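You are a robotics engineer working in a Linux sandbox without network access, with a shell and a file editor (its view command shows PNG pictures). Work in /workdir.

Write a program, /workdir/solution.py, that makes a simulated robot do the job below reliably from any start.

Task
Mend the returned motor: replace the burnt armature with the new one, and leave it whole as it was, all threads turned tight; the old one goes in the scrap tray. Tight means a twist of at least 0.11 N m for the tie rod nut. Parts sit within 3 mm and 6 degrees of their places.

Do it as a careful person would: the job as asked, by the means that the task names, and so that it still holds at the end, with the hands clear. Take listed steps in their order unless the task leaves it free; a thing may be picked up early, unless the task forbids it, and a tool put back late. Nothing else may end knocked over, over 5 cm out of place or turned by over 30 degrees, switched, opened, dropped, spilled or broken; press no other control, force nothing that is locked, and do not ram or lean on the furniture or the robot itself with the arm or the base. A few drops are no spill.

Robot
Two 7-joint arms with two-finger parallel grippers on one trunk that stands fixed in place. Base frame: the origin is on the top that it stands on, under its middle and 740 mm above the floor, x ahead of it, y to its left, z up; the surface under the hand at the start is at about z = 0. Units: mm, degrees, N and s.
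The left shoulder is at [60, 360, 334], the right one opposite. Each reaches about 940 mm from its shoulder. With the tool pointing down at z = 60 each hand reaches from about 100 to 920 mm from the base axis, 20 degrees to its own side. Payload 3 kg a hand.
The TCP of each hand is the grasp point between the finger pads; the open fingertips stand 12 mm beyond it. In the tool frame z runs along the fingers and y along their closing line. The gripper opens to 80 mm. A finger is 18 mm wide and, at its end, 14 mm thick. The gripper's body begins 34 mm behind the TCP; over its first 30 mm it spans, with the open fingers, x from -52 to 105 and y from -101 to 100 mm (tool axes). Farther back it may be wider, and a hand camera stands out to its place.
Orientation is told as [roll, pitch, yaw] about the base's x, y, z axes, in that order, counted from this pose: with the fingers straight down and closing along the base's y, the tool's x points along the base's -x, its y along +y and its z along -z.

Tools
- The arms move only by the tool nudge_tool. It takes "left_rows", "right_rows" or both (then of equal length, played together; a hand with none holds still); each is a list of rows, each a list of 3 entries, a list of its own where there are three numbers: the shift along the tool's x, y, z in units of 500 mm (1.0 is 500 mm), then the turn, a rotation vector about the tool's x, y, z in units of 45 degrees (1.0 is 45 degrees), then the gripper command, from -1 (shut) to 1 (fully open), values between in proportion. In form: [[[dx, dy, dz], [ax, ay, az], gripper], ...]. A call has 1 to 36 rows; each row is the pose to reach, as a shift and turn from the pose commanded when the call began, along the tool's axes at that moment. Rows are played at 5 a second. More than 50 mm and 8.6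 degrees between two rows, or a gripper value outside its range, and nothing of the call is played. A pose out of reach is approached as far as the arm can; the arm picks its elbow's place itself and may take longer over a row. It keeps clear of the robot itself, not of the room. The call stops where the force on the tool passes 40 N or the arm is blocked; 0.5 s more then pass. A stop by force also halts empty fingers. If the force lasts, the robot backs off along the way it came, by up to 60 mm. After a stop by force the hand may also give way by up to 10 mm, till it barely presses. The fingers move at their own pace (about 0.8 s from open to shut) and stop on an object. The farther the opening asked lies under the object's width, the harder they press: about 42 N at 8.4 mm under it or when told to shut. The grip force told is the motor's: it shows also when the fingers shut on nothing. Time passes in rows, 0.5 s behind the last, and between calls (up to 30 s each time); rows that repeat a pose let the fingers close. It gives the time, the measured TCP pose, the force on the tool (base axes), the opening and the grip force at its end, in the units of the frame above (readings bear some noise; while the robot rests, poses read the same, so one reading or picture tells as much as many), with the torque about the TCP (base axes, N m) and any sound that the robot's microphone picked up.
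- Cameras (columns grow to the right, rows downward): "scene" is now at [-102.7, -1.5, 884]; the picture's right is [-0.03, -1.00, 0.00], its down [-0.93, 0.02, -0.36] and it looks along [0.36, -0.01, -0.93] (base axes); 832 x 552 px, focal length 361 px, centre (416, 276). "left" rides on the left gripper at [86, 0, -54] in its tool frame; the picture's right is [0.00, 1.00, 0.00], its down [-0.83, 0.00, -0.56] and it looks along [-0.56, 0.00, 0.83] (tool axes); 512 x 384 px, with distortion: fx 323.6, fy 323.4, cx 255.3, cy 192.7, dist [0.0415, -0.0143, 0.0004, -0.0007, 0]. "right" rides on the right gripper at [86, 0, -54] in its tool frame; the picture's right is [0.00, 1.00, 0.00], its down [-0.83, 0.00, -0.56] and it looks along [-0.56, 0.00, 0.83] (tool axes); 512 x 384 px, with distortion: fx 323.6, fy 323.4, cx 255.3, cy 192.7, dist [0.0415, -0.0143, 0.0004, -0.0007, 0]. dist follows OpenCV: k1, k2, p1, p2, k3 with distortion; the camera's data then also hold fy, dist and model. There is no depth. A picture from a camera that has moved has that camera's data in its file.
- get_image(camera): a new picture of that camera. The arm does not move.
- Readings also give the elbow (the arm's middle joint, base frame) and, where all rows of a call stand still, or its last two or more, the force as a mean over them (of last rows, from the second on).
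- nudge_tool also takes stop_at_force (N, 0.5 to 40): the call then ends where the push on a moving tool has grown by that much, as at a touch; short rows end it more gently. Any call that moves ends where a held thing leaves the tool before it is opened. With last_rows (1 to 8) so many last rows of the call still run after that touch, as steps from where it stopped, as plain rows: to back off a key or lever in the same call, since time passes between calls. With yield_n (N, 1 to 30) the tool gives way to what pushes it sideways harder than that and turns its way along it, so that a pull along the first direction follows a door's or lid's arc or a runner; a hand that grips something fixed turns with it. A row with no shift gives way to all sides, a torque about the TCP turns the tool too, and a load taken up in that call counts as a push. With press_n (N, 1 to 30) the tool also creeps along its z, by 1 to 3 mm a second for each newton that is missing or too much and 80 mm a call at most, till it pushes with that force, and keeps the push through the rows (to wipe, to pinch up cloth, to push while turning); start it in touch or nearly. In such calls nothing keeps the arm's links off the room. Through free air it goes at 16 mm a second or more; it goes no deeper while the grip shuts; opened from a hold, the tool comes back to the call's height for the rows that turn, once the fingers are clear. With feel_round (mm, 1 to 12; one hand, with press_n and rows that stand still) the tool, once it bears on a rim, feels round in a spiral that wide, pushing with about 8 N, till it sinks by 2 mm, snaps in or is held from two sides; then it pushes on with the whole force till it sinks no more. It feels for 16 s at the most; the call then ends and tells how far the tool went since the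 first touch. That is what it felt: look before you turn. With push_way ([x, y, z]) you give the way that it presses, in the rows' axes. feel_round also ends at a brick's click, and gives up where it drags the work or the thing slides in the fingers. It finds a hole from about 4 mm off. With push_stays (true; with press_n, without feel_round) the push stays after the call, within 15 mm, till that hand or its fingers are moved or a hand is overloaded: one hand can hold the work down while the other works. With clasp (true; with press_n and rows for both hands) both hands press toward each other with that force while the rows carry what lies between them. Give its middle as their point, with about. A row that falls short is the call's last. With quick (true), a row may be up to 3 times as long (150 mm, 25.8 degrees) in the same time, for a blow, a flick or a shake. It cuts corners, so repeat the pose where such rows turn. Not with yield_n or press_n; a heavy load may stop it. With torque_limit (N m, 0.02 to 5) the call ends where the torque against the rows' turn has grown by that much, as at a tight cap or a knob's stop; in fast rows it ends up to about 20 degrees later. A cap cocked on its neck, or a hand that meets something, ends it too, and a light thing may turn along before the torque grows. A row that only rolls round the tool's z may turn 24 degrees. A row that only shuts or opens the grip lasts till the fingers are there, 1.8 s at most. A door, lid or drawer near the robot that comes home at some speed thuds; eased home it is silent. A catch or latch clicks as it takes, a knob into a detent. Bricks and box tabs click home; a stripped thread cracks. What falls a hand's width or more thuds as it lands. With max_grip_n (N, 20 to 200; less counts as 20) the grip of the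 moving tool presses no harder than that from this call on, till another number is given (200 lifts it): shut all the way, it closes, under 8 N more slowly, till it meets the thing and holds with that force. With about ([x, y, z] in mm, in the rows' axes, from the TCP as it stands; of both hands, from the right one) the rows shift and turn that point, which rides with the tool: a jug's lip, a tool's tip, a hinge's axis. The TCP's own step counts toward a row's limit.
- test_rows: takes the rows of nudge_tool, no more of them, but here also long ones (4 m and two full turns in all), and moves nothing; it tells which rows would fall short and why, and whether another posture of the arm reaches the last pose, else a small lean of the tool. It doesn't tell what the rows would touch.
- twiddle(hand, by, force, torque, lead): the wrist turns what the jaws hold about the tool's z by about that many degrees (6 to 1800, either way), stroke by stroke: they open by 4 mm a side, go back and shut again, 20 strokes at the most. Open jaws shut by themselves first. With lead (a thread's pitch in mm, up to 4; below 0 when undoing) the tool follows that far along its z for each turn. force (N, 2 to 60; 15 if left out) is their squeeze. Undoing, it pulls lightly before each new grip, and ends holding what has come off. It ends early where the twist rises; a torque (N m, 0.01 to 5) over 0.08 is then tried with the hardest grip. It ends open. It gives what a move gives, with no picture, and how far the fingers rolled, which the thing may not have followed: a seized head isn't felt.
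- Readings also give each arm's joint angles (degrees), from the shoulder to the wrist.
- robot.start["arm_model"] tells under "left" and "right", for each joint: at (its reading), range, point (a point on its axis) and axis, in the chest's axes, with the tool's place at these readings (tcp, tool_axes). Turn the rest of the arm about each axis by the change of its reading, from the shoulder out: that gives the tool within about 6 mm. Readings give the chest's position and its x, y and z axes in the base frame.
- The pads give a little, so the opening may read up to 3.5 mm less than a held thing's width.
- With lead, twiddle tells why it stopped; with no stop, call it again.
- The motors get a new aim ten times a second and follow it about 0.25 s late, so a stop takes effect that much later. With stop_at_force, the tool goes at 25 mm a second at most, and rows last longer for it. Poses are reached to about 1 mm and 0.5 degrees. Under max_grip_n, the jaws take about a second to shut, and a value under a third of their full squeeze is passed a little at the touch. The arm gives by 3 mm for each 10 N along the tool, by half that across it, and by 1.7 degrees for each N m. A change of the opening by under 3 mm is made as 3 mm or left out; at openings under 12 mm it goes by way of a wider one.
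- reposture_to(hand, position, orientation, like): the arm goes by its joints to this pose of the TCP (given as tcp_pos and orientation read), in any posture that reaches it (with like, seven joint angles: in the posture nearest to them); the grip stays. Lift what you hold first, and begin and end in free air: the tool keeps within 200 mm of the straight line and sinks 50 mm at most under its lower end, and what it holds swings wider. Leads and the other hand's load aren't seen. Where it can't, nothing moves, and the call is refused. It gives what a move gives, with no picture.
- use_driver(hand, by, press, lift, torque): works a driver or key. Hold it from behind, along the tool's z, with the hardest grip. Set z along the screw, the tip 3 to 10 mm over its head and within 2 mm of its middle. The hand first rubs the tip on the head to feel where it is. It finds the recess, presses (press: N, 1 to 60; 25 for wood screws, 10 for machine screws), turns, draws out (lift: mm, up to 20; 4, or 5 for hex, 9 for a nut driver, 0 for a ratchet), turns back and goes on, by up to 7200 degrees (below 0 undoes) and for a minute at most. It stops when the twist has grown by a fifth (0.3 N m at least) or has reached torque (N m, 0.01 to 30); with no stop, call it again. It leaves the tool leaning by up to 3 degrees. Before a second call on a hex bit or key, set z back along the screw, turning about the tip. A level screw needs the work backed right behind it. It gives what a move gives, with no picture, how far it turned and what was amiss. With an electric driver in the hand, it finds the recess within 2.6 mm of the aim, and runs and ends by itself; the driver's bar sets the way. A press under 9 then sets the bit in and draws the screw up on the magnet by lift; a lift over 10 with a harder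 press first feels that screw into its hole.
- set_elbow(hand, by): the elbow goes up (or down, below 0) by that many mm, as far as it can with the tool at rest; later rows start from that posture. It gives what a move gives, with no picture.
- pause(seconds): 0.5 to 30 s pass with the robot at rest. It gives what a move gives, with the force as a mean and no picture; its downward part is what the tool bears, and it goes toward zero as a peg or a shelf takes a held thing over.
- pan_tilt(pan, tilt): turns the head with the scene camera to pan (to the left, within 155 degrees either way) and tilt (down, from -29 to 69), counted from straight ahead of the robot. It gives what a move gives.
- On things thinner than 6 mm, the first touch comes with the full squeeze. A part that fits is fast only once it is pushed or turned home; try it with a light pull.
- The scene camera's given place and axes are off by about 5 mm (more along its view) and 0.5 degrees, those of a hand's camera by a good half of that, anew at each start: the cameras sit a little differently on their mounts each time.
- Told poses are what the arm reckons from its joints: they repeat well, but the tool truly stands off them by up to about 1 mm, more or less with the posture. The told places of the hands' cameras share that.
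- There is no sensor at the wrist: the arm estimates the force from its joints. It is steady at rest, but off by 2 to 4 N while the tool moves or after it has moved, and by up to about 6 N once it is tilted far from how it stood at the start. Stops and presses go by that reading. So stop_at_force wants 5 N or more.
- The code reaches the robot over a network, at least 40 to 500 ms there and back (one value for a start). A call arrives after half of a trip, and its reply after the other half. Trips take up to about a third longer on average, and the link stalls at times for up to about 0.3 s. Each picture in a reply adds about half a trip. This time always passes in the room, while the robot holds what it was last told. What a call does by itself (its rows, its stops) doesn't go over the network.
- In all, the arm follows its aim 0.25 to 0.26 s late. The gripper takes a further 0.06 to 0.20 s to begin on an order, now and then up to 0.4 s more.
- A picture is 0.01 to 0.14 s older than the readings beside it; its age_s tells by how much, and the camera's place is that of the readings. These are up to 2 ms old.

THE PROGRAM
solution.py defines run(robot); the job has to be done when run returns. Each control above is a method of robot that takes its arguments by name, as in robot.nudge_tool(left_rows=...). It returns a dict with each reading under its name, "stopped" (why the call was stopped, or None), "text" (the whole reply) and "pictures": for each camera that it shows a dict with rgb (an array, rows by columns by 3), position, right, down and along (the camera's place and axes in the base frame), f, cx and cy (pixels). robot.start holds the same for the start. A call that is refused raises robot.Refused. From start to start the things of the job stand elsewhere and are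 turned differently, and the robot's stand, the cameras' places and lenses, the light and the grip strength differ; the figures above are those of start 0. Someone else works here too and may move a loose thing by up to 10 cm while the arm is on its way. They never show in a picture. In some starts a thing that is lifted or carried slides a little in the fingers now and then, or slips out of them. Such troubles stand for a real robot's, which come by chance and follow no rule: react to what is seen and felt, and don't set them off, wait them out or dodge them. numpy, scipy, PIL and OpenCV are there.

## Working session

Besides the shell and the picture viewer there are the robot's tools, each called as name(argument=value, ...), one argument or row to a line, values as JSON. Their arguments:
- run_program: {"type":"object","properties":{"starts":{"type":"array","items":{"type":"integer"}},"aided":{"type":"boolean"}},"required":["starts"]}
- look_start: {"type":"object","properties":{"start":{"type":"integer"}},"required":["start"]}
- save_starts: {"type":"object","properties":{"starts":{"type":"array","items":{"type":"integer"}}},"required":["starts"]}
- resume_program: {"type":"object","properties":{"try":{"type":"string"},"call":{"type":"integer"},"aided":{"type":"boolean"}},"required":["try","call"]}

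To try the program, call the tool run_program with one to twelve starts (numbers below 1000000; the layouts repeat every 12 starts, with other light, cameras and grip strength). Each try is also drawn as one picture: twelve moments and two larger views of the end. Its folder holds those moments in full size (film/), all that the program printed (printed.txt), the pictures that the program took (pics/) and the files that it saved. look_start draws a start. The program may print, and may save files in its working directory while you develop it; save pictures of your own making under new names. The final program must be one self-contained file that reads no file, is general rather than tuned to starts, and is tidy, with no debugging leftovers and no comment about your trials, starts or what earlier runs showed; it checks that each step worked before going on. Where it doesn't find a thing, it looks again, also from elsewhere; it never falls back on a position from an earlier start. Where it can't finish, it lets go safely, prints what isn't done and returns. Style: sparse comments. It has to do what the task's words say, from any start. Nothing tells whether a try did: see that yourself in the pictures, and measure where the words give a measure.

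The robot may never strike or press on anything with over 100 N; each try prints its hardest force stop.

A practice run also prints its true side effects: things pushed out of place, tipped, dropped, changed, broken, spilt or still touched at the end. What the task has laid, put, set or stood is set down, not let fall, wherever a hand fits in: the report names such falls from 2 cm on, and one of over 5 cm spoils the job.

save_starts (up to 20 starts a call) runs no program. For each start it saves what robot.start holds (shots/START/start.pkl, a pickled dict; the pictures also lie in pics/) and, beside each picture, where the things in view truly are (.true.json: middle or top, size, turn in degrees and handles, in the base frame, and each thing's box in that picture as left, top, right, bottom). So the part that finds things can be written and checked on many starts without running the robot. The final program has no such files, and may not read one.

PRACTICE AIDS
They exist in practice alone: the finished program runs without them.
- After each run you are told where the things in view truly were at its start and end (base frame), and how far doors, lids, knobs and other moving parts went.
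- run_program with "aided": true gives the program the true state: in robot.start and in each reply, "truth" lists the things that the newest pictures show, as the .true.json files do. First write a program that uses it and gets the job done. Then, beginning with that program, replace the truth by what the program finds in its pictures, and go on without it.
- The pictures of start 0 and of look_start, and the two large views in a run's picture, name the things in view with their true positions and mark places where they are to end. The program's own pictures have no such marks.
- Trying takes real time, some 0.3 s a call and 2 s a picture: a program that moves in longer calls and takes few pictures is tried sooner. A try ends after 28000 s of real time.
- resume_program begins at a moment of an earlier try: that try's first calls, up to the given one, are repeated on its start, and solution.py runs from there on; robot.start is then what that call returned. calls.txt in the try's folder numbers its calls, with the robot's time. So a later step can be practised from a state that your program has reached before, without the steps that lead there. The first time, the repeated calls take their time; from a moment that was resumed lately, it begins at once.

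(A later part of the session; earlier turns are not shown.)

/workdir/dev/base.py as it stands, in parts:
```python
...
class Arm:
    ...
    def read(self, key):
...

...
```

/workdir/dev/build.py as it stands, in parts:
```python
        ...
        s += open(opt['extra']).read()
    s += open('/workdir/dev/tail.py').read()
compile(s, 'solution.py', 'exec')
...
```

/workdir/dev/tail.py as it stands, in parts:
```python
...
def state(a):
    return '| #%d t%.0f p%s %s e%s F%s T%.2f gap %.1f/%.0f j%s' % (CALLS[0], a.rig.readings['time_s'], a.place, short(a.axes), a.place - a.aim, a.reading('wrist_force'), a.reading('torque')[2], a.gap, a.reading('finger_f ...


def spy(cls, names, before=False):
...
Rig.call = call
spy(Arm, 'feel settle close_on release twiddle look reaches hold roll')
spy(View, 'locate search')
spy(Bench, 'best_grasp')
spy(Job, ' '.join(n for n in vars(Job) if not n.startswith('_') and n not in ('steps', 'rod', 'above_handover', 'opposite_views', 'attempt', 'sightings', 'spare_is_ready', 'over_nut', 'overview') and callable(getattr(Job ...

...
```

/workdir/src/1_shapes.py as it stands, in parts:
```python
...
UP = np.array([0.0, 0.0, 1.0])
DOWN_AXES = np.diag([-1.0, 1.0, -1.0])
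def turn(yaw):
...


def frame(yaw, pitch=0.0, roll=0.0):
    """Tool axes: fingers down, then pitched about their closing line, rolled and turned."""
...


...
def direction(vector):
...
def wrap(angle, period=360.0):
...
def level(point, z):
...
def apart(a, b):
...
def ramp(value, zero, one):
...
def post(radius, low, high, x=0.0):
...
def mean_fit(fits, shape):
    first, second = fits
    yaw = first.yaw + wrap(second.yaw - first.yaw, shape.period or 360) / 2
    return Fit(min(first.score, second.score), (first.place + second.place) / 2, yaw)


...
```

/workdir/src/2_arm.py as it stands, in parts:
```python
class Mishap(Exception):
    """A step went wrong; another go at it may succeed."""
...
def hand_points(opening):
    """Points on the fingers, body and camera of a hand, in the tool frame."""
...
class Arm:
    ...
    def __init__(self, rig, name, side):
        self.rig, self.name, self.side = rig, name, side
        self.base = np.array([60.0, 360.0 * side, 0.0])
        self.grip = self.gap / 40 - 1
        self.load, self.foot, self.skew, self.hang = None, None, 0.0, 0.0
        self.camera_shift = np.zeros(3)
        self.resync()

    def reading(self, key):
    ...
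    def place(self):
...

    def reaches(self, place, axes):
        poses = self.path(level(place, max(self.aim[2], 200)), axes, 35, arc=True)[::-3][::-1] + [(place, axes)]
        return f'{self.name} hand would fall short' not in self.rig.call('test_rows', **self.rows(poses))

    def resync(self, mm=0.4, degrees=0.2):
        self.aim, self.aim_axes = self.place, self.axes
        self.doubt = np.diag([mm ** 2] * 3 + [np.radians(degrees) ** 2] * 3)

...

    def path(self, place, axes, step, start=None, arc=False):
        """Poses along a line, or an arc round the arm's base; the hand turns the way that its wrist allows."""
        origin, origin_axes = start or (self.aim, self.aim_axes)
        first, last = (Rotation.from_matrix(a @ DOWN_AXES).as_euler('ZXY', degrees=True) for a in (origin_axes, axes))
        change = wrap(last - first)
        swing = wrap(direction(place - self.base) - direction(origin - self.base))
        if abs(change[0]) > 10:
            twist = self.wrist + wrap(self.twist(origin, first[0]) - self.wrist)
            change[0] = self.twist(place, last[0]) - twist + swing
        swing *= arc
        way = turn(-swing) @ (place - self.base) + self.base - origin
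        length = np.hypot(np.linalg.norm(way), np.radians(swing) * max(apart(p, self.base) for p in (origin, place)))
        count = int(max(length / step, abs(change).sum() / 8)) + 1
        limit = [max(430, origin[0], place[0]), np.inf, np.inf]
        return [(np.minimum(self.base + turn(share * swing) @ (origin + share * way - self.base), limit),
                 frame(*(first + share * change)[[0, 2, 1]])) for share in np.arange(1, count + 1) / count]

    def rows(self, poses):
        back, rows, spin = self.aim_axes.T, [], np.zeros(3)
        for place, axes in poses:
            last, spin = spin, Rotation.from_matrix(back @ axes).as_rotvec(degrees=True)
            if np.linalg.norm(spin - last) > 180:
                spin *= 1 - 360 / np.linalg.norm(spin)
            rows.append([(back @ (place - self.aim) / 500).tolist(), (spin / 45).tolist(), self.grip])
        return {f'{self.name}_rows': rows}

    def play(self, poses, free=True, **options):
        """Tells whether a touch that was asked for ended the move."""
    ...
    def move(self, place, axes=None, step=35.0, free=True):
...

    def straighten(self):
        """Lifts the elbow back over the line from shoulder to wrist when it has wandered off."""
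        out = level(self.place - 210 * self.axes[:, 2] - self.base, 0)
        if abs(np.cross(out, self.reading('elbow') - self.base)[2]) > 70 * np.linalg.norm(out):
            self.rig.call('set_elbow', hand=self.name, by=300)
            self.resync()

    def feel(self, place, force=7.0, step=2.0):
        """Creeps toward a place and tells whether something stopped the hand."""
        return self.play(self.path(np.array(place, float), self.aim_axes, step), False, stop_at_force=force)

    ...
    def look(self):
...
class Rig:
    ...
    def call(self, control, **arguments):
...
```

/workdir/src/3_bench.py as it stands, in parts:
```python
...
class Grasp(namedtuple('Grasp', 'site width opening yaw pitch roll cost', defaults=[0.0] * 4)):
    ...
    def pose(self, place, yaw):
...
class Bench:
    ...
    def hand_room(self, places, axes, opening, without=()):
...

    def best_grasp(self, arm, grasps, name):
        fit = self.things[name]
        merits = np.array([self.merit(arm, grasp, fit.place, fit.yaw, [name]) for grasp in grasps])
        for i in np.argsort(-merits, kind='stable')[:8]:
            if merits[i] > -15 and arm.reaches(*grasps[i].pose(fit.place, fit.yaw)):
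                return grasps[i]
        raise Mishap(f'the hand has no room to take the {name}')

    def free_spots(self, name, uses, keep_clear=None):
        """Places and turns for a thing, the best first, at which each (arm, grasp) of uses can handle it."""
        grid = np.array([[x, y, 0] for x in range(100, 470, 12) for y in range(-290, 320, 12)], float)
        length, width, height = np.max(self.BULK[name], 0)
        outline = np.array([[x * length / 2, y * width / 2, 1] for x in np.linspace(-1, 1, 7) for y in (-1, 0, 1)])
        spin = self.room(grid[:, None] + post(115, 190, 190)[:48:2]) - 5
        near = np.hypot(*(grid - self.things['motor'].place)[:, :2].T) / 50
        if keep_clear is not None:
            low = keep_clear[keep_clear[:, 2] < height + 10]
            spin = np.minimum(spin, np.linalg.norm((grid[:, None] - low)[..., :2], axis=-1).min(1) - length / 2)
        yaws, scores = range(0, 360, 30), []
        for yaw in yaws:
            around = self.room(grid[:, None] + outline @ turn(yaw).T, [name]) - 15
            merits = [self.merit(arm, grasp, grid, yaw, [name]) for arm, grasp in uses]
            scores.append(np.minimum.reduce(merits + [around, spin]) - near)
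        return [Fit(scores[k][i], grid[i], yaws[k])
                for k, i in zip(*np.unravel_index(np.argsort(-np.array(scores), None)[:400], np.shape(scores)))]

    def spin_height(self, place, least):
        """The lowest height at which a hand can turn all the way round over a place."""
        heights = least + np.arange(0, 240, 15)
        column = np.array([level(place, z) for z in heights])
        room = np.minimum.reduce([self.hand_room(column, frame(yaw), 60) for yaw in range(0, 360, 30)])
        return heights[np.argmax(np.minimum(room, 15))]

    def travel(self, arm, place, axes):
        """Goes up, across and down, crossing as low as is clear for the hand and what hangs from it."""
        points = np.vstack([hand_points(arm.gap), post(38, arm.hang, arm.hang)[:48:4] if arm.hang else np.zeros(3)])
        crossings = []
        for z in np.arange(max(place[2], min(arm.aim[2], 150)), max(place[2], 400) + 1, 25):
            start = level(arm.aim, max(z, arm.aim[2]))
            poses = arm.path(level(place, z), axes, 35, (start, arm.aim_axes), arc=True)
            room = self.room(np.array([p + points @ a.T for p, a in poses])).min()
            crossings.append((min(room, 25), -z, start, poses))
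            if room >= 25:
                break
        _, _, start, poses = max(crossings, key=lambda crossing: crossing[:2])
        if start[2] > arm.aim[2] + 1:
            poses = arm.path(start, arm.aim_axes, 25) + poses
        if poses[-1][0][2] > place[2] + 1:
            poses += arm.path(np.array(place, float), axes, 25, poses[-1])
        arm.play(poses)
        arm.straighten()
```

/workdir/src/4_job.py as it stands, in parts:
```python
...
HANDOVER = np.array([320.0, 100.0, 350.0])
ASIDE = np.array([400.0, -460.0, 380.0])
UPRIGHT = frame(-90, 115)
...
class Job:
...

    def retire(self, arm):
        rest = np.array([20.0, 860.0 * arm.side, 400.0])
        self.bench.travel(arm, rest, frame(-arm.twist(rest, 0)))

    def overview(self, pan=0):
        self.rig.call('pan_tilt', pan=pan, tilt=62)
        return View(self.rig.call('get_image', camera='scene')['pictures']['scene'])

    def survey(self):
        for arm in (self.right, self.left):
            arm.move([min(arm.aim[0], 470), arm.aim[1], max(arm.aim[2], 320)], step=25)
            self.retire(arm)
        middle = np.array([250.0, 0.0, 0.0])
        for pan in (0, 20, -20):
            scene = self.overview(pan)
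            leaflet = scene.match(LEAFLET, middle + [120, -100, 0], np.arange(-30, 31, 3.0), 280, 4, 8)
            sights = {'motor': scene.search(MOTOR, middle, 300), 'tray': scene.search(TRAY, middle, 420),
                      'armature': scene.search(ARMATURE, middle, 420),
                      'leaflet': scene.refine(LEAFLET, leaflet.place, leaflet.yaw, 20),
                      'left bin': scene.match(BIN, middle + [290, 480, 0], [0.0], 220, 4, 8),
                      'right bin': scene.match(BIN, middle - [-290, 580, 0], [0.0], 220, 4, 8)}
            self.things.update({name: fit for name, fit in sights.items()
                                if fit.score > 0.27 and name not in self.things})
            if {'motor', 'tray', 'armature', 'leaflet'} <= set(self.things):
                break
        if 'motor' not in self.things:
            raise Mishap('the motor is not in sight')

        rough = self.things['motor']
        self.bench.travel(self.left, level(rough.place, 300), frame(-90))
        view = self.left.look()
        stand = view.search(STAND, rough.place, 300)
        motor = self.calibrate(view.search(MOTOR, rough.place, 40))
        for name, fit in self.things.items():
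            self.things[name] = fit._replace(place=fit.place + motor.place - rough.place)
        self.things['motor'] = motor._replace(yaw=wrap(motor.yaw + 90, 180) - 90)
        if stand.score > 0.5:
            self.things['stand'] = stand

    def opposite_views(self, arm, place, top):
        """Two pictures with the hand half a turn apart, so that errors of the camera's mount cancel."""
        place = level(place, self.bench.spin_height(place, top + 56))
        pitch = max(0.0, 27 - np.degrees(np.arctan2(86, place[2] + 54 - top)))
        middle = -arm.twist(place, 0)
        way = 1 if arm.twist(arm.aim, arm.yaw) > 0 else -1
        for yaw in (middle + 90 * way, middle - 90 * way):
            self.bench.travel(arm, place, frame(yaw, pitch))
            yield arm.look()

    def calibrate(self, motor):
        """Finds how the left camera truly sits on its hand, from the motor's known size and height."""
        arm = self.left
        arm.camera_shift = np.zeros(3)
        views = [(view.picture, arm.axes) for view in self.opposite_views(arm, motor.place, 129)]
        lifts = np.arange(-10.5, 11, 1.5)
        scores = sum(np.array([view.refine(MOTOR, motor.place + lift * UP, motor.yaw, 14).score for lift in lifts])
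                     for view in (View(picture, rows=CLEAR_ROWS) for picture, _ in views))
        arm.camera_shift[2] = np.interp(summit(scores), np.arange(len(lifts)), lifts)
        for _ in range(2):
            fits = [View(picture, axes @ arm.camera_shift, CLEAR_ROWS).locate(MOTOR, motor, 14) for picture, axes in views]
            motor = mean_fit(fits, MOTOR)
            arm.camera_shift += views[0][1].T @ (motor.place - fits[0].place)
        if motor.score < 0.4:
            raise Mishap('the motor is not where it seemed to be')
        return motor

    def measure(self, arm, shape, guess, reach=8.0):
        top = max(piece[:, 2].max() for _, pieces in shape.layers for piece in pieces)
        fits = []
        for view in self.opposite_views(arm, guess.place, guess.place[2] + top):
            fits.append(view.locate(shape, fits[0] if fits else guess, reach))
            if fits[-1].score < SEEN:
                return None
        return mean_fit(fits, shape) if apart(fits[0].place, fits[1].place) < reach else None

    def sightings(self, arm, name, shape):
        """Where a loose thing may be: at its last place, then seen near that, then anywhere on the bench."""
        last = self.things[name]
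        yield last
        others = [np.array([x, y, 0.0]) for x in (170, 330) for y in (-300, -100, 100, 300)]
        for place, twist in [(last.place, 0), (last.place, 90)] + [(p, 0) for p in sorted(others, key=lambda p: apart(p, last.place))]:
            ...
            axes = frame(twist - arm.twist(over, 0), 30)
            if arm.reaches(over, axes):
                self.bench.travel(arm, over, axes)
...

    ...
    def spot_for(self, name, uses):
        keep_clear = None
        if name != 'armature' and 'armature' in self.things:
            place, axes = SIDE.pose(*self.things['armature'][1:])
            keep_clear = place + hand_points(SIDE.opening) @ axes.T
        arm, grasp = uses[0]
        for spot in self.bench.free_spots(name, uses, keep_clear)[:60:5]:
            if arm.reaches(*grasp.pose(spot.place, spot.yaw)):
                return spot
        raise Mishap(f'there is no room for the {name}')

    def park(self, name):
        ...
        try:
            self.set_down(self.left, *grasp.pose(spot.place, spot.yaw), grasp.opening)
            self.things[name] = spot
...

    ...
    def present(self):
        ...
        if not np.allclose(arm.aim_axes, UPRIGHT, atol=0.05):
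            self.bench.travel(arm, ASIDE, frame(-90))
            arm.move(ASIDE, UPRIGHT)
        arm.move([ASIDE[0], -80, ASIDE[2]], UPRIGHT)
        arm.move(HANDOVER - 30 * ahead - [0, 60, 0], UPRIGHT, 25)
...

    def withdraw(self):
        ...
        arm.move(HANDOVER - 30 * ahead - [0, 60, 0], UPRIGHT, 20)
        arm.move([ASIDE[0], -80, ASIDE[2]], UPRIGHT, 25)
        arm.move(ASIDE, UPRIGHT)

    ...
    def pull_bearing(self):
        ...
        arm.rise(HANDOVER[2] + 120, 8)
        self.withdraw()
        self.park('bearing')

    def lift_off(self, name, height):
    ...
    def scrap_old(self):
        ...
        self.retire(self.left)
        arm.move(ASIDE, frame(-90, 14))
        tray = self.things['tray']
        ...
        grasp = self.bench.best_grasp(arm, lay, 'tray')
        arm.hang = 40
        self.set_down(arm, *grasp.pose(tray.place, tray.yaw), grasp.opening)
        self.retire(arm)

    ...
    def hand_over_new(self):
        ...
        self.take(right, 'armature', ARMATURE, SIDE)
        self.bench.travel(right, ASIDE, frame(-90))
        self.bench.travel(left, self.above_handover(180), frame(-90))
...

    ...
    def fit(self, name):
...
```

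```bash
cd /workdir
python - <<'EOF'
p='/workdir/src/2_arm.py'; s=open(p).read()
old=s[s.index("    def straighten("):s.index("    def feel(")]
new='''    def wandered(self):
        """The arm picks its elbow's place itself, and drifts into twisted postures."""
        return abs(self.reading('joint angles')[[2, 4]]).max() > 40

    def reposture(self, place, yaw=None):
        """Goes by the joints to a pose in free air, ending with the elbow above the line to the hand."""
        yaw = -self.twist(place, 0) if yaw is None else yaw
        like = [-self.side * direction(place - self.base), 0, 0, 120, 0, 60, self.side * self.twist(place, yaw) - 45]
        reply = self.rig.call('reposture_to', hand=self.name, position=place.tolist(),
                              orientation=[0, 0, float(wrap(yaw))], like=[float(angle) for angle in like])
        self.resync()
        if reply['stopped']:
            raise Mishap(f'the {self.name} hand met something')

'''
s=s.replace(old,new)
old=s[s.index("    def path(self"):s.index("    def rows(self")]
new='''    def path(self, place, axes, step, start=None, arc=False, turning=(0, 1)):
        """Poses along a line, or an arc round the arm's base; the hand turns the way that its wrist allows."""
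        origin, origin_axes = start or (self.aim, self.aim_axes)
        first, last = (Rotation.from_matrix(a @ DOWN_AXES).as_euler('ZXY', degrees=True) for a in (origin_axes, axes))
        change = wrap(last - first)
        swing = wrap(direction(place - self.base) - direction(origin - self.base))
        if abs(change[0]) > 10:
            twist = self.wrist + wrap(self.twist(origin, first[0]) - self.wrist)
            change[0] = self.twist(place, last[0]) - twist + swing
        swing *= arc
        way = turn(-swing) @ (place - self.base) + self.base - origin
        length = np.hypot(np.linalg.norm(way), np.radians(swing) * max(apart(p, self.base) for p in (origin, place)))
        count = int(max(length / step, abs(change).sum() / 8 / np.ptp(turning))) + 1
        limit = [max(430, origin[0], place[0]), np.inf, np.inf]
        return [(np.minimum(self.base + turn(share * swing) @ (origin + share * way - self.base), limit),
                 frame(*(first + ramp(share, *turning) * change)[[0, 2, 1]]))
                for share in np.arange(1, count + 1) / count]

'''
s=s.replace(old,new)
old=s[s.index("    def reaches(self"):s.index("    def resync(self")]
new='''    def can_follow(self, poses):
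        reply = self.rig.call('test_rows', **self.rows(poses[::-(len(poses) // 36 + 1)][::-1]))
        return f'{self.name} hand would fall short' not in reply

'''
s=s.replace(old,new)
s=s.replace('''        self.grip = self.gap / 40 - 1
        self.load''','''        self.rest, self.gate = np.array([10.0, 920.0 * side, 400.0]), np.array([400.0, 460.0 * side, 380.0])
        self.hub = np.array([270.0, -60.0, 330.0]) if side > 0 else self.gate
        self.grip = self.gap / 40 - 1
        self.load''')
open(p,'w').write(s)

p='/workdir/src/3_bench.py'; s=open(p).read()
old=s[s.index("    def spin_height("):]
new='''    def spin_height(self, place, least):
        """The lowest height at which a hand can turn all the way round over a place, if there is one."""
        for z in least + np.arange(0, 150, 15):
            if min(self.hand_room(level(place, z), frame(yaw), 60) for yaw in range(0, 360, 30)) > 15:
                return z
        return None

    def route(self, arm, place, axes):
        """A way up, across and down, as low as is clear for the hand and what hangs from it; None if none is."""
        points = np.vstack([hand_points(arm.gap), post(38, arm.hang, arm.hang)[:48:4] if arm.hang else np.zeros(3)])
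        routes = []
        for z in np.arange(max(place[2], min(arm.aim[2], 150)), max(place[2], 400) + 1, 25):
            start, end = level(arm.aim, max(z, arm.aim[2])), level(place, z)
            for turning in ((0, 1), (0.5, 1), (0, 0.5), (0.35, 0.65)):
                poses = arm.path(end, axes, 35, (start, arm.aim_axes), True, turning)
                room = self.room(np.array([p + points @ a.T for p, a in poses])).min()
                if start[2] > arm.aim[2] + 1:
                    poses = arm.path(start, arm.aim_axes, 25) + poses
                if z > place[2] + 1:
                    poses += arm.path(place, axes, 25, poses[-1])
                routes.append((min(room, 25) - z / 100, poses))
        routes.sort(key=lambda route: -route[0])
        return next((poses for merit, poses in routes[:6] if merit > -8 and arm.can_follow(poses)), None)

    def cross(self, arm, place, axes):
        poses = self.route(arm, place, axes)
        if not poses:
            raise Mishap(f'the {arm.name} hand finds no way to its aim')
        arm.play(poses)

    def enter(self, arm):
        """Readies an arm for work on the bench."""
        if apart(arm.aim, arm.rest) < 50:
            arm.reposture(arm.gate)
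            if arm.hub is not arm.gate:
                arm.reposture(arm.hub)
        elif arm.wandered():
            self.cross(arm, arm.hub, frame(-arm.twist(arm.hub, 0)))
            arm.reposture(arm.hub)

    def travel(self, arm, place, axes):
        if apart(arm.aim, place) > 70:
            self.enter(arm)
        self.cross(arm, place, axes)

    def retire(self, arm):
        if apart(arm.aim, arm.rest) > 50:
            self.cross(arm, arm.gate, frame(-arm.twist(arm.gate, 0)))
            arm.reposture(arm.rest)
'''
s=s.replace(old,new)
s=s.replace("if merits[i] > -15 and arm.reaches(*grasps[i].pose(fit.place, fit.yaw)):","if merits[i] > -15 and self.reaches(arm, *grasps[i].pose(fit.place, fit.yaw)):")
s=s.replace('''    def best_grasp(self''','''    def reaches(self, arm, place, axes):
        poses = self.route(arm, place + 45 * UP, axes)
        return poses is not None and arm.can_follow(poses + [(place, axes)])

    def best_grasp(self''')
s=s.replace('''        near = np.hypot(*(grid - self.things['motor'].place)[:, :2].T) / 50
''','''        spin = np.minimum(spin, (np.hypot(grid[:, 0] - 60, grid[:, 1] + 360) - 230) / 3)
        near = np.hypot(*(grid - self.things['motor'].place)[:, :2].T) / 50
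''')
open(p,'w').write(s)

p='/workdir/src/4_job.py'; s=open(p).read()
old=s[s.index("    def retire("):s.index("    def overview(")]
s=s.replace(old,'')
s=s.replace("self.retire(","self.bench.retire(")
s=s.replace("arm.reaches(over, axes)","self.bench.route(arm, over, axes)").replace("arm.reaches(","self.bench.reaches(arm, ")
old=s[s.index("    def opposite_views("):s.index("    def calibrate(")]
new='''    def views(self, arm, place, top):
        """Two pictures with the hand half a turn apart, so that errors of the camera's mount cancel.

        Where the hand has no room to turn, there is only one.
        """
        z, middle = self.bench.spin_height(place, top + 56), -arm.twist(place, 0)
        if z is None:
            poses = [(level(place, top + height), middle + twist) for height in (60, 100, 150) for twist in range(-120, 121, 15)]
            poses = [max(poses, key=lambda pose: min(self.bench.hand_room(pose[0], frame(pose[1]), arm.gap), 20))]
        else:
            poses = [(level(place, z), middle + twist) for twist in ((90, -90) if arm.wrist > 0 else (-90, 90))]
        for over, yaw in poses:
            self.bench.travel(arm, over, frame(yaw, max(0.0, 27 - np.degrees(np.arctan2(86, over[2] + 54 - top)))))
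            yield arm.look()

'''
s=s.replace(old,new).replace("self.opposite_views(","self.views(")
s=s.replace("apart(fits[0].place, fits[1].place) < reach","apart(fits[0].place, fits[-1].place) < reach")
s=s.replace('''            self.bench.travel(arm, ASIDE, frame(-90))
            arm.move(ASIDE, UPRIGHT)
        arm.move([ASIDE[0], -80, ASIDE[2]], UPRIGHT)''','''            if apart(arm.aim, arm.rest) > 50:
                self.bench.cross(arm, arm.gate, frame(-90))
            arm.reposture(arm.gate, -90)
            arm.move(arm.gate, UPRIGHT)
        arm.move(SIDEWAY, UPRIGHT)''')
s=s.replace('''        arm.move([ASIDE[0], -80, ASIDE[2]], UPRIGHT, 25)
        arm.move(ASIDE, UPRIGHT)''','''        arm.move(SIDEWAY, UPRIGHT, 25)
        arm.move(arm.gate, UPRIGHT)''')
s=s.replace("ASIDE = np.array([400.0, -460.0, 380.0])","SIDEWAY = np.array([400.0, -80.0, 380.0])")
s=s.replace("arm.move(ASIDE, frame(-90, 14))","arm.move(arm.gate, frame(-90))\n        arm.hang = 40\n        self.bench.enter(arm)").replace("        arm.hang = 40\n        self.set_down","        self.set_down")
s=s.replace("self.bench.travel(right, ASIDE, frame(-90))","self.bench.cross(right, right.gate, frame(-90))")
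s=s.replace('''        self.withdraw()
        self.bench.retire(right)''','''        self.withdraw()
        right.move(right.gate, frame(-90))
        self.bench.retire(right)''')
s=s.replace('''        rough = self.things['motor']
''','''        rough = self.things['motor']
        self.bench.enter(self.left)
''')
s=s.replace('''        keep_clear = None
        if name''','''        arm, grasp = uses[0]
        self.bench.enter(arm)
        keep_clear = None
        if name''').replace('''        arm, grasp = uses[0]
        for spot''','''        for spot''')
open(p,'w').write(s)
p='/workdir/src/1_shapes.py'; s=open(p).read()
s=s.replace("    first, second = fits\n","    first, second = fits[0], fits[-1]\n")
open(p,'w').write(s)
p='/workdir/dev/tail.py'; s=open(p).read()
s=s.replace("reaches hold roll","reposture hold roll").replace("'opposite_views'","'views'").replace("spy(Bench, 'best_grasp')","spy(Bench, 'best_grasp reaches')")
s=s.replace("[[2, 4, 6]]","[[0, 2, 4, 6]]")
open(p,'w').write(s)
EOF
grep -n "ASIDE" src/*; python dev/build.py last=12
```

```text
1196 lines
```

run_program(
  starts=[0,2,7],
  aided=true,
)

```text
start 0: the program ran to its end; ended at 568 s after 298 calls; force stops 0; side effects: rm burnt is still touched; rm brushes is still touched; picture: runs/022_start0/film.png
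truly, at the start (base frame, mm): motor housing middle [210.0, 0.0, 76.0], turned -90.0 degrees; new armature middle [131.0, -195.0, 15.0], turned -110.0 degrees; brush ring middle [210.0, 0.0, 82.0], turned -90.0 degrees; end shield middle [210.0, 0.0, 101.0], turned -90.0 degrees; tie rod nut middle [210.0, 31.0, 122.0], turned -90.0 degrees; tie rod nut middle [210.0, -31.0, 122.0], turned -90.0 degrees; scrap tray top [304.0, 300.0, 4.0], turned -63.0 degrees; returned motor leaflet middle [400.0, -90.0, 133.0], turned -89.0 degrees; parts bin middle [545.0, 520.0, 35.0], turned -90.0 degrees; scrap tray middle [304.0, 300.0, 15.0], turned -63.0 degrees
truly, at the end (base frame, mm): motor housing middle [210.0, 0.0, 76.0], turned -90.0 degrees; brush ring middle [153.0, -166.0, 50.0], turned -179.0 degrees; brass spacer middle [220.0, -171.0, 4.0], turned 0.0 degrees; end shield middle [220.0, 142.0, 14.0], turned -60.0 degrees; tie rod nut middle [149.0, -111.0, 7.0], turned -126.0 degrees; tie rod nut middle [196.0, -134.0, 7.0], turned 91.0 degrees; burnt armature middle [400.0, -459.0, 386.0], turned -90.0 degrees; returned motor leaflet middle [403.0, -95.0, 133.0], turned -90.0 degrees; parts bin middle [545.0, -520.0, 35.0], turned -90.0 degrees
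Trouble at "take off the brush ring": something lies in the way
CRASH t.yaw), grasp.opening)
    ~~~~~~~~~~~~~^^^^^^^^^^^^^^^^^^^^^^^^^^^^^^^^^^^^^^^^^^^^^^^^^^^^^^^^^^^^^
  File "solution.py", line 1089, in g
    r = f(self, *a, **k)
  File "solution.py", line 759, in set_down
    raise Mishap('something lies in the way')
<run_path>.Mishap: something lies in the way

start 2: the program ran to its end; ended at 193 s after 99 calls; force stops 0; side effects: rm nut is still touched; picture: runs/022_start2/film.png
truly, at the start (base frame, mm): motor housing middle [210.0, -150.0, 76.0], turned -90.0 degrees; new armature middle [332.0, -263.0, 15.0], turned 130.0 degrees; brush ring middle [210.0, -150.0, 82.0], turned -90.0 degrees; end shield middle [210.0, -150.0, 101.0], turned -90.0 degrees; tie rod nut middle [210.0, -119.0, 122.0], turned -90.0 degrees; tie rod nut middle [210.0, -181.0, 122.0], turned -90.0 degrees; scrap tray top [204.0, 197.0, 4.0], turned -124.0 degrees; returned motor leaflet middle [501.0, -91.0, 133.0], turned -91.0 degrees; scrap tray middle [204.0, 197.0, 15.0], turned -124.0 degrees
truly, at the end (base frame, mm): motor housing middle [210.0, -150.0, 76.0], turned -91.0 degrees; new armature middle [286.0, -35.0, 15.0], turned 94.0 degrees; brush ring middle [210.0, -150.0, 82.0], turned -91.0 degrees; end shield middle [210.0, -150.0, 102.0], turned -91.0 degrees; tie rod nut middle [270.0, -60.0, 321.0], turned -148.0 degrees; tie rod nut middle [210.0, -181.0, 122.0], turned -91.0 degrees; returned motor leaflet middle [501.0, -91.0, 133.0], turned -91.0 degrees
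Trouble at "take off the first nut": reposture_to was refused: it found no way there; nothing moved
CRASH oat(angle) for angle in like])
  File "solution.py", line 1127, in call
    r = _call(self, control, **arguments)
  File "solution.py", line 445, in call
    raise Mishap(f'{control} was refused: {refusal}') from None
<run_path>.Mishap: reposture_to was refused: it found no way there; nothing moved

start 7: the program ran to its end; ended at 555 s after 265 calls; force stops 0; side effects: rm burnt is still touched; rm brushes is still touched; picture: runs/022_start7/film.png
truly, at the start (base frame, mm): motor housing middle [210.0, 50.0, 76.0], turned -90.0 degrees; new armature middle [236.0, -38.0, 15.0], turned -162.0 degrees; brush ring middle [210.0, 50.0, 82.0], turned -90.0 degrees; end shield middle [210.0, 50.0, 101.0], turned -90.0 degrees; tie rod nut middle [210.0, 81.0, 122.0], turned -90.0 degrees; tie rod nut middle [210.0, 19.0, 122.0], turned -90.0 degrees; scrap tray top [321.0, 361.0, 4.0], turned -87.0 degrees; returned motor leaflet middle [457.0, -4.0, 133.0], turned -78.0 degrees; parts bin middle [545.0, 570.0, 35.0], turned -90.0 degrees; scrap tray middle [321.0, 361.0, 15.0], turned -87.0 degrees
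truly, at the end (base frame, mm): motor housing middle [210.0, 50.0, 76.0], turned -90.0 degrees; new armature middle [158.0, -120.0, 15.0], turned -180.0 degrees; brush ring middle [286.0, -294.0, 51.0], turned -119.0 degrees; rear bearing middle [233.0, -62.0, 4.0], turned 120.0 degrees; end shield middle [257.0, 179.0, 14.0], turned 30.0 degrees; tie rod nut middle [304.0, -38.0, 7.0], turned -37.0 degrees; tie rod nut middle [352.0, -266.0, 7.0], turned -31.0 degrees; burnt armature middle [400.0, -459.0, 386.0], turned -91.0 degrees; scrap tray top [321.0, 361.0, 4.0], turned -87.0 degrees; parts bin middle [545.0, -470.0, 35.0], turned -90.0 degrees; returned motor leaflet middle [457.0, -4.0, 133.0], turned -78.0 degrees
Trouble at "take off the brush ring": something lies in the way
CRASH t.yaw), grasp.opening)
    ~~~~~~~~~~~~~^^^^^^^^^^^^^^^^^^^^^^^^^^^^^^^^^^^^^^^^^^^^^^^^^^^^^^^^^^^^^
  File "solution.py", line 1089, in g
    r = f(self, *a, **k)
  File "solution.py", line 759, in set_down
    raise Mishap('something lies in the way')
<run_path>.Mishap: something lies in the way
```

```bash
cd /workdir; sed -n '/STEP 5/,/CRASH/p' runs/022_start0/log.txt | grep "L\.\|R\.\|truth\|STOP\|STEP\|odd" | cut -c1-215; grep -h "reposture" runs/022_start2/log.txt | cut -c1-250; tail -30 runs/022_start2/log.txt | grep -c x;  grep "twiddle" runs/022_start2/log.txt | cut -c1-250
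```

```text
 ==== STEP 5 take out the old armature after call 163 t 359.6
   L.reposture([270. -60. 330.]) -> None | #167 t368 p[270.2 -60.  329.7] ypr[-108.3   -0.1   -0.1] e[0. 0. 0.] F[-0.5  0.2  2.5] T0.23 gap 33.4/0 j[ 61   1   0 -45]
   L.feel([210.73  -0.17 115.5 ]) -> False | #170 t375 p[211.    0.1 116.2] ypr[-90.3   0.3   0.2] e[0.27 0.27 0.7 ] F[-0.1 -0.5  2. ] T0.13 gap 33.4/0 j[ 59   8   0 -22]
   L.close_on(19) -> None | #171 t376 p[211.    0.1 116.2] ypr[-90.3   0.3   0.2] e[0.27 0.27 0.7 ] F[ 0.  -0.5  2. ] T0.14 gap 17.0/42 j[ 59   8   0 -22]
  L.hold(old armature Fit(0.72 [210.73  -0.17  14.  ] -90.0)) -> None | #171 t376 p[211.    0.1 116.2] ypr[-90.3   0.3   0.2] e[0.27 0.27 0.7 ] F[ 0.  -0.5  2. ] T0.14 gap 17.0/42 j[ 59   8   0 -22]
   R.reposture([ 400. -460.  380.] -90) -> None | #177 t390 p[ 399.6 -460.   380.2] ypr[-89.7  -0.1   0.2] e[0. 0. 0.] F[-0.4 -2.5  1. ] T-0.02 gap 52.1/0 j[-16   0   0  73]
   R.feel([320.    98.19 349.15]) -> False | #182 t404 p[320.1  98.3 349.5] ypr[-90.1 114.8  -0.3] e[0.1  0.11 0.35] F[ 0.1 -1.2  2.4] T-0.40 gap 52.1/0 j[ 32  12 140  18]
  R.close_on(30) -> None | #183 t406 p[320.1  98.2 349.2] ypr[-90.2 114.8  -0.2] e[0.1  0.01 0.05] F[-0.3 -0.5  3.4] T-0.34 gap 29.4/42 j[ 32  12 140  17]
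 ==== STEP 6 pull the bearing after call 183 t 405.5
  L.hold(bearing Fit(1.00 [319.5  99.9 415.7] 0.0)) -> None | #184 t411 p[319.5  99.9 429.2] ypr[-89.9   0.1   0. ] e[-0.38 -0.21  0.69] F[ 0.  -0.7 -1.3] T-0.05 gap 17.0/42 j[ 54  -7  -4 -40]
       STOP #194 nudge_tool stopped in row 19 (left hand): the force on the tool changed by as much as was asked; the commanded pose now lies on the row's line, as far along as t
    L.feel([436.  262.   11.5]) -> True | #194 t430 p[436.3 261.9  14.5] ypr[-150.     0.     0.1] e[0. 0. 0.] F[0.2 0.1 1.3] T0.08 gap 17.0/42 j[  47  -21   53 -175]
    L.release(35) -> None | #195 t431 p[436.4 261.9  14.5] ypr[-150.     0.     0.1] e[0.1 0.  0. ] F[0.2 0.  1.4] T0.09 gap 35.1/0 j[  47  -21   53 -175]
 ==== STEP 7 take off the spacer after call 196 t 433.1
   R.feel([320.    98.19 349.15]) -> False | #202 t449 p[320.1  98.3 349.7] ypr[-90.1 114.9  -0. ] e[0.1  0.11 0.55] F[ 0.3 -1.4  0.7] T-0.41 gap 29.2/42 j[ 34  10 140  17]
  L.look() ->  | #205 t453 p[320.1 100.3 462. ] ypr[ 0.  -0.1  0.1] e[ 0.08  0.19 -0.02] F[-0.4  0.4  0.4] T0.16 gap 35.1/0 j[33  8  4 40]
        truth brush ring [322.0, 92.0, 368.0] yaw -53.0 tilt 17
        truth brass spacer [320.0, 99.0, 389.0] yaw -90.0 tilt 0
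        truth rear bearing [436.0, 262.0, 4.0] yaw -150.0 tilt 0
        truth end shield [220.0, 142.0, 14.0] yaw -60.0 tilt 0
        truth tie rod nut [149.0, -111.0, 7.0] yaw -126.0 tilt 0
        truth tie rod nut [196.0, -134.0, 7.0] yaw 91.0 tilt 0
        truth burnt armature [320.0, 100.0, 355.0] yaw -90.0 tilt 0
  L.look() ->  | #208 t458 p[320.4 100.  462. ] ypr[179.8   0.    0. ] e[ 0.29 -0.   -0.01] F[-0.7 -1.5  0.1] T-0.05 gap 35.1/0 j[  75  -22  -13 -121]
        truth burnt armature [320.0, 99.0, 356.0] yaw -90.0 tilt 0
   L.feel([320.  100.  399.5]) -> False | #212 t467 p[320.1  99.6 399.5] ypr[-90.    0.   -0.2] e[ 0.1 -0.4  0. ] F[-0.7 -0.5  1.6] T0.14 gap 26.0/0 j[ 53  -7  -4 -41]
   L.close_on(12) -> None | #213 t469 p[320.1  99.6 399.5] ypr[-90.    0.   -0.2] e[ 0.1 -0.4  0. ] F[-0.6 -0.4  1.7] T0.15 gap 11.1/42 j[ 53  -7  -4 -41]
  L.hold(spacer Fit(1.00 [320. 100. 385.] -90.0)) -> None | #213 t469 p[320.1  99.6 399.5] ypr[-90.    0.   -0.2] e[ 0.1 -0.4  0. ] F[-0.6 -0.4  1.7] T0.15 gap 11.1/42 j[ 53  -7  -4 -41]
  L.feel([320.  100.  428.2]) -> False | #214 t472 p[320.5  99.7 429.1] ypr[-90.    0.   -0.2] e[ 0.5 -0.3  0.9] F[-0.6 -0.3 -2.1] T-0.05 gap 11.1/42 j[ 53  -6  -3 -41]
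    L.feel([ 220.  -170.    12.5]) -> False | #224 t492 p[ 219.8 -170.1   14.1] ypr[-0.   0.2  0. ] e[-0.2 -0.1  1.6] F[-0.7  1.2  5.5] T0.23 gap 11.1/42 j[ 62   9 -13  82]
    L.release(28) -> None | #225 t493 p[ 219.9 -170.3   12.3] ypr[-0.   0.2  0. ] e[-0.1 -0.3 -0.2] F[-0.5  0.2  1.8] T0.27 gap 28.1/0 j[ 62   9 -13  82]
 ==== STEP 8 take off the brush ring after call 226 t 495.0
   R.feel([320.    98.19 349.15]) -> False | #232 t512 p[319.9  98.4 349.2] ypr[-90.  115.    0.1] e[-0.1   0.21  0.05] F[-0.2 -1.8  0.8] T-0.50 gap 29.2/42 j[ 35  10 140  17]
  L.look() ->  | #235 t516 p[320.  100.1 461.7] ypr[-0.   0.  -0.1] e[ 0.    0.08 -0.27] F[-0.6  0.   1. ] T0.14 gap 28.1/0 j[37  5  3 41]
        truth brush ring [322.0, 92.0, 367.0] yaw -54.0 tilt 17
        truth burnt armature [320.0, 99.0, 355.0] yaw -90.0 tilt 0
  L.look() ->  | #238 t522 p[320.   99.9 461.8] ypr[179.9  -0.1  -0.1] e[-0.01 -0.08 -0.18] F[-0.8  0.8 -0.2] T-0.06 gap 28.1/0 j[  79  -24  -15 -119]
   L.feel([320. 100. 379.]) -> False | #242 t531 p[320.5  99.4 378.8] ypr[-89.8   0.2  -0.1] e[ 0.5 -0.6 -0.2] F[-0.7  0.5  2.3] T0.00 gap 58.2/0 j[ 57 -10  -6 -38]
   L.close_on(44) -> None | #243 t532 p[320.4  99.4 379.1] ypr[-89.8   0.1   0. ] e[ 0.4 -0.6  0.1] F[2.2 0.2 1.6] T-0.08 gap 43.7/42 j[ 57 -10  -6 -38]
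  L.hold(ring Fit(1.00 [320. 100. 363.] -90.0)) -> None | #243 t532 p[320.4  99.4 379.1] ypr[-89.8   0.1   0. ] e[ 0.4 -0.6  0.1] F[2.2 0.2 1.6] T-0.08 gap 43.7/42 j[ 57 -10  -6 -38]
  L.feel([320.  100.  429.7]) -> False | #244 t538 p[320.2 100.  429.9] ypr[-89.8   0.1  -0.1] e[0.2 0.  0.2] F[-0.5  0.5 -2.6] T-0.06 gap 43.7/42 j[ 57  -9  -5 -39]
       odd #250 {'left hand would fall short': 'row 12, 13, 14, 15, 16 (row 12: joint 2, 4 at its end (1 is at the shoulder); short by 32.0 mm and 5.0 degrees; another posture of the arm reaches the last pose)'}
       odd #251 {'left hand would fall short': 'row 14, 15, 16, 17, 18, 19 (row 14: joint 2, 4 at its end (1 is at the shoulder); short by 8.0 mm and 3.0 degrees; another posture of the arm reaches the last pose)'}
       odd #252 {'left hand would fall short': 'row 14, 15, 16, 17, 18, 19 (row 14: joint 2, 4 at its end (1 is at the shoulder); short by 8.0 mm and 0.0 degrees; another posture of the arm reaches the last pose)'}
       odd #253 {'left hand would fall short': 'row 24, 25, 26, 27, 28, 29 (row 24: joint 2, 4 at its end (1 is at the shoulder); short by 16.0 mm and 0.0 degrees; another posture of the arm reaches the last pose)'}
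       odd #254 {'left hand would fall short': 'row 11, 12, 13, 14, 15, 16 (row 11: joint 2, 4 at its end (1 is at the shoulder); short by 20.0 mm and 3.0 degrees; another posture of the arm reaches the last pose)'}
       odd #255 {'left hand would fall short': 'row 15, 16, 17, 18, 19, 20 (row 15: joint 2, 4 at its end (1 is at the shoulder); short by 20.0 mm and 7.0 degrees; another posture of the arm reaches the last pose)'}
       odd #256 {'left hand would fall short': 'row 18, 19, 20, 21, 22, 23, 24, 25, 26, 27, 28, 29, 30 (row 18: the arm would meet the other arm; short by 23.0 mm and 0.0 degrees; another posture of the arm reaches 
       odd #257 {'left hand would fall short': 'row 17, 18, 19, 20, 21, 22, 23 (row 17: the arm would meet the other arm; short by 23.0 mm and 0.0 degrees; another posture of the arm reaches the last pose)'}
       odd #258 {'left hand would fall short': 'row 17, 18, 19, 20, 21, 22, 23 (row 17: the arm would meet the other arm; short by 23.0 mm and 0.0 degrees; another posture of the arm reaches the last pose)'}
       odd #259 {'left hand would fall short': 'row 27, 28, 29, 30, 31, 32, 33 (row 27: the arm would meet the other arm; short by 23.0 mm and 0.0 degrees; another posture of the arm reaches the last pose)'}
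       odd #260 {'left hand would fall short': 'row 12, 13, 14, 15 (row 12: joint 2, 4 at its end (1 is at the shoulder); short by 11.0 mm and 3.0 degrees; another posture of the arm reaches the last pose)'}
       odd #261 {'left hand would fall short': 'row 23, 24, 25, 26 (row 23: joint 2, 4 at its end (1 is at the shoulder); short by 9.0 mm and 4.0 degrees; another posture of the arm reaches the last pose)'}
       odd #262 {'left hand would fall short': 'row 23, 24, 25, 26 (row 23: joint 2, 4 at its end (1 is at the shoulder); short by 12.0 mm and 0.0 degrees; another posture of the arm reaches the last pose)'}
       odd #263 {'left hand would fall short': 'row 19, 20, 21 (row 19: joint 2, 4 at its end (1 is at the shoulder); short by 11.0 mm and 0.0 degrees; another posture of the arm reaches the last pose)'}
       odd #264 {'left hand would fall short': 'row 13, 14, 15, 16, 17 (row 13: joint 2, 4 at its end (1 is at the shoulder); short by 23.0 mm and 0.0 degrees; another posture of the arm reaches the last pose)'}
       odd #265 {'left hand would fall short': 'row 24, 25, 26, 27, 28 (row 24: joint 2, 4 at its end (1 is at the shoulder); short by 23.0 mm and 0.0 degrees; another posture of the arm reaches the last pose)'}
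       odd #266 {'left hand would fall short': "row 20, 21, 22, 23, 24, 25 (row 20: the arm would meet the robot's body; short by 10.0 mm and 0.0 degrees; another posture of the arm reaches the last pose)"}
       odd #267 {'left hand would fall short': "row 22, 23, 24, 25, 26, 27 (row 22: the arm would meet the robot's body; short by 4.0 mm and 0.0 degrees; another posture of the arm reaches the last pose)"}
       odd #268 {'left hand would fall short': "row 22, 23, 24, 25, 26 (row 22: the arm would meet the robot's body; short by 17.0 mm and 0.0 degrees; another posture of the arm reaches the last pose)"}
       odd #269 {'left hand would fall short': "row 23, 24, 25, 26, 27 (row 23: the arm would meet the robot's body; short by 8.0 mm and 0.0 degrees; another posture of the arm reaches the last pose)"}
       odd #270 {'left hand would fall short': "row 22, 23, 24, 25, 26 (row 22: the arm would meet the robot's body; short by 7.0 mm and 0.0 degrees; another posture of the arm reaches the last pose)"}
       odd #271 {'left hand would fall short': "row 25, 26, 27, 28 (row 25: the arm would meet the robot's body; short by 8.0 mm and 0.0 degrees; another posture of the arm reaches the last pose)"}
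       odd #272 {'left hand would fall short': 'row 14, 15, 16, 17, 18, 19, 20, 21, 22, 23, 24, 25, 26 (row 14: the arm would meet the other arm; short by 20.0 mm and 0.0 degrees; another posture of the arm reaches 
       odd #273 {'left hand would fall short': 'row 17, 18, 19, 20, 21, 22, 23, 24, 25, 26, 27, 28, 29 (row 17: the arm would meet the other arm; short by 20.0 mm and 0.0 degrees; another posture of the arm reaches 
       odd #274 {'left hand would fall short': 'row 17, 18, 19, 20, 21, 22, 23, 24, 25, 26, 27, 28, 29 (row 17: the arm would meet the other arm; short by 20.0 mm and 0.0 degrees; another posture of the arm reaches 
       odd #275 {'left hand would fall short': 'row 14, 15, 16, 17, 18, 19, 20 (row 14: the arm would meet the other arm; short by 20.0 mm and 0.0 degrees; another posture of the arm reaches the last pose)'}
       odd #276 {'left hand would fall short': 'row 11, 12, 13, 14, 15, 16 (row 11: joint 2, 4 at its end (1 is at the shoulder); short by 12.0 mm and 2.0 degrees; another posture of the arm reaches the last pose)'}
       odd #277 {'left hand would fall short': 'row 14, 15, 16, 17, 18, 19 (row 14: joint 2, 4 at its end (1 is at the shoulder); short by 19.0 mm and 6.0 degrees; another posture of the arm reaches the last pose)'}
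       odd #278 {'left hand would fall short': 'row 14, 15, 16, 17, 18, 19 (row 14: joint 2, 4 at its end (1 is at the shoulder); short by 19.0 mm and 0.0 degrees; another posture of the arm reaches the last pose)'}
       odd #279 {'left hand would fall short': 'row 23, 24, 25, 26, 27, 28, 29 (row 23: joint 2, 4 at its end (1 is at the shoulder); short by 15.0 mm and 0.0 degrees; another posture of the arm reaches the last pos
       odd #280 {'left hand would fall short': 'row 11, 12, 13, 14, 15, 16 (row 11: joint 2, 4 at its end (1 is at the shoulder); short by 30.0 mm and 5.0 degrees; another posture of the arm reaches the last pose)'}
       odd #281 {'left hand would fall short': 'row 14, 15, 16, 17, 18, 19, 20 (row 14: joint 2, 4 at its end (1 is at the shoulder); short by 8.0 mm and 3.0 degrees; another posture of the arm reaches the last pose
       odd #282 {'left hand would fall short': 'row 17, 18, 19, 20, 21, 22, 23, 24, 25, 26, 27, 28, 29, 30 (row 17: the arm would meet the other arm; short by 5.0 mm and 0.0 degrees; another posture of the arm reach
       odd #283 {'left hand would fall short': 'row 17, 18, 19, 20, 21, 22, 23 (row 17: the arm would meet the other arm; short by 29.0 mm and 0.0 degrees; another posture of the arm reaches the last pose)'}
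       odd #284 {'left hand would fall short': 'row 17, 18, 19, 20, 21, 22, 23 (row 17: the arm would meet the other arm; short by 29.0 mm and 0.0 degrees; another posture of the arm reaches the last pose)'}
       odd #285 {'left hand would fall short': 'row 27, 28, 29, 30, 31, 32, 33 (row 27: the arm would meet the other arm; short by 29.0 mm and 0.0 degrees; another posture of the arm reaches the last pose)'}
       odd #288 {'left hand would fall short': 'row 17, 18, 19, 20, 21, 22, 23, 24, 25, 26, 27, 28, 29, 30 (row 17: the arm would meet the other arm; short by 5.0 mm and 0.0 degrees; another posture of the arm reach
       odd #289 {'left hand would fall short': 'row 17, 18, 19, 20, 21, 22, 23 (row 17: the arm would meet the other arm; short by 30.0 mm and 0.0 degrees; another posture of the arm reaches the last pose)'}
       odd #290 {'left hand would fall short': 'row 17, 18, 19, 20, 21, 22, 23 (row 17: the arm would meet the other arm; short by 30.0 mm and 0.0 degrees; another posture of the arm reaches the last pose)'}
       odd #291 {'left hand would fall short': 'row 27, 28, 29, 30, 31, 32, 33 (row 27: the arm would meet the other arm; short by 30.0 mm and 0.0 degrees; another posture of the arm reaches the last pose)'}
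       STOP #294 nudge_tool stopped in row 16 (left hand): the force on the tool changed by as much as was asked; the commanded pose now lies on the row's line, as far along as t
    L.feel([ 160. -170.   14.]) -> True | #294 t566 p[ 159.6 -170.8   25.8] ypr[150.2  -0.2   0. ] e[0. 0. 0.] F[0.1 0.5 1.3] T0.11 gap 43.7/42 j[  83   -3    5 -134]
  R.reposture([  10. -920.  400.]) -> None | #4 t6 p[   9.5 -919.8  400.1] ypr[-50.    0.   -0.1] e[0. 0. 0.] F[0.8 0.2 0.2] T-0.02 gap 80.0/0 j[-87  -8   0 -45]
  L.reposture([ 10. 920. 400.]) -> None | #8 t15 p[  9.4 920.  399.5] ypr[50.   0.1 -0.3] e[0. 0. 0.] F[-1.9 -1.3 -1.6] T0.22 gap 80.0/0 j[-82 -13   0 -45]
  L.reposture([400. 460. 380.]) -> None | #11 t20 p[399.8 459.7 380.1] ypr[-28.6  -0.1   0.2] e[0. 0. 0.] F[-2.  -0.1 -2.9] T0.17 gap 80.0/0 j[-17   0   0 -45]
  L.reposture([270. -60. 330.]) -> None | #12 t23 p[269.4 -60.4 330.1] ypr[-108.4    0.    -0.1] e[0. 0. 0.] F[-0.5  0.5 -1. ] T0.04 gap 80.0/0 j[ 61   1   0 -45]
    !! L.reposture([270. -60. 330.]) reposture_to was refused: it found no way there; nothing moved | #96 t193 p[270.6 -59.9 329.4] ypr[-108.3   -0.1   -0.1] e[ 0.22 -0.02 -0.34] F[-4.7 -1.5 -0.2] T0.26 gap 14.0/28 j[ 163 -111   42  -77]
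    !! spot_for(first nut ((L Grasp([ 0.  0. 15.] [14.5 30.5  0.   0.   0.   0. ])))) reposture_to was refused: it found no way there; nothing moved 
   !! park(first nut) reposture_to was refused: it found no way there; nothing moved 
  !! unscrew(first nut) reposture_to was refused: it found no way there; nothing moved 
    arm.reposture(arm.hub)
  File "solution.py", line 387, in reposture
    reply = self.rig.call('reposture_to', hand=self.name, position=place.tolist(),
<run_path>.Mishap: reposture_to was refused: it found no way there; nothing moved
0
     STOP #92 twiddle it has come off its thread and is still held
  L.twiddle(by=-720 lead=-0.70 force=40 torque=0.40) -> it has come off its thread and is still held | #92 t184 p[ 210.6 -118.5  139.9] ypr[62.2  0.1 -0.2] e[0. 0. 0.] F[-1.9  0.2 -2.9] T-0.01 gap 14.0/28 j[122 -48  22 118]
```

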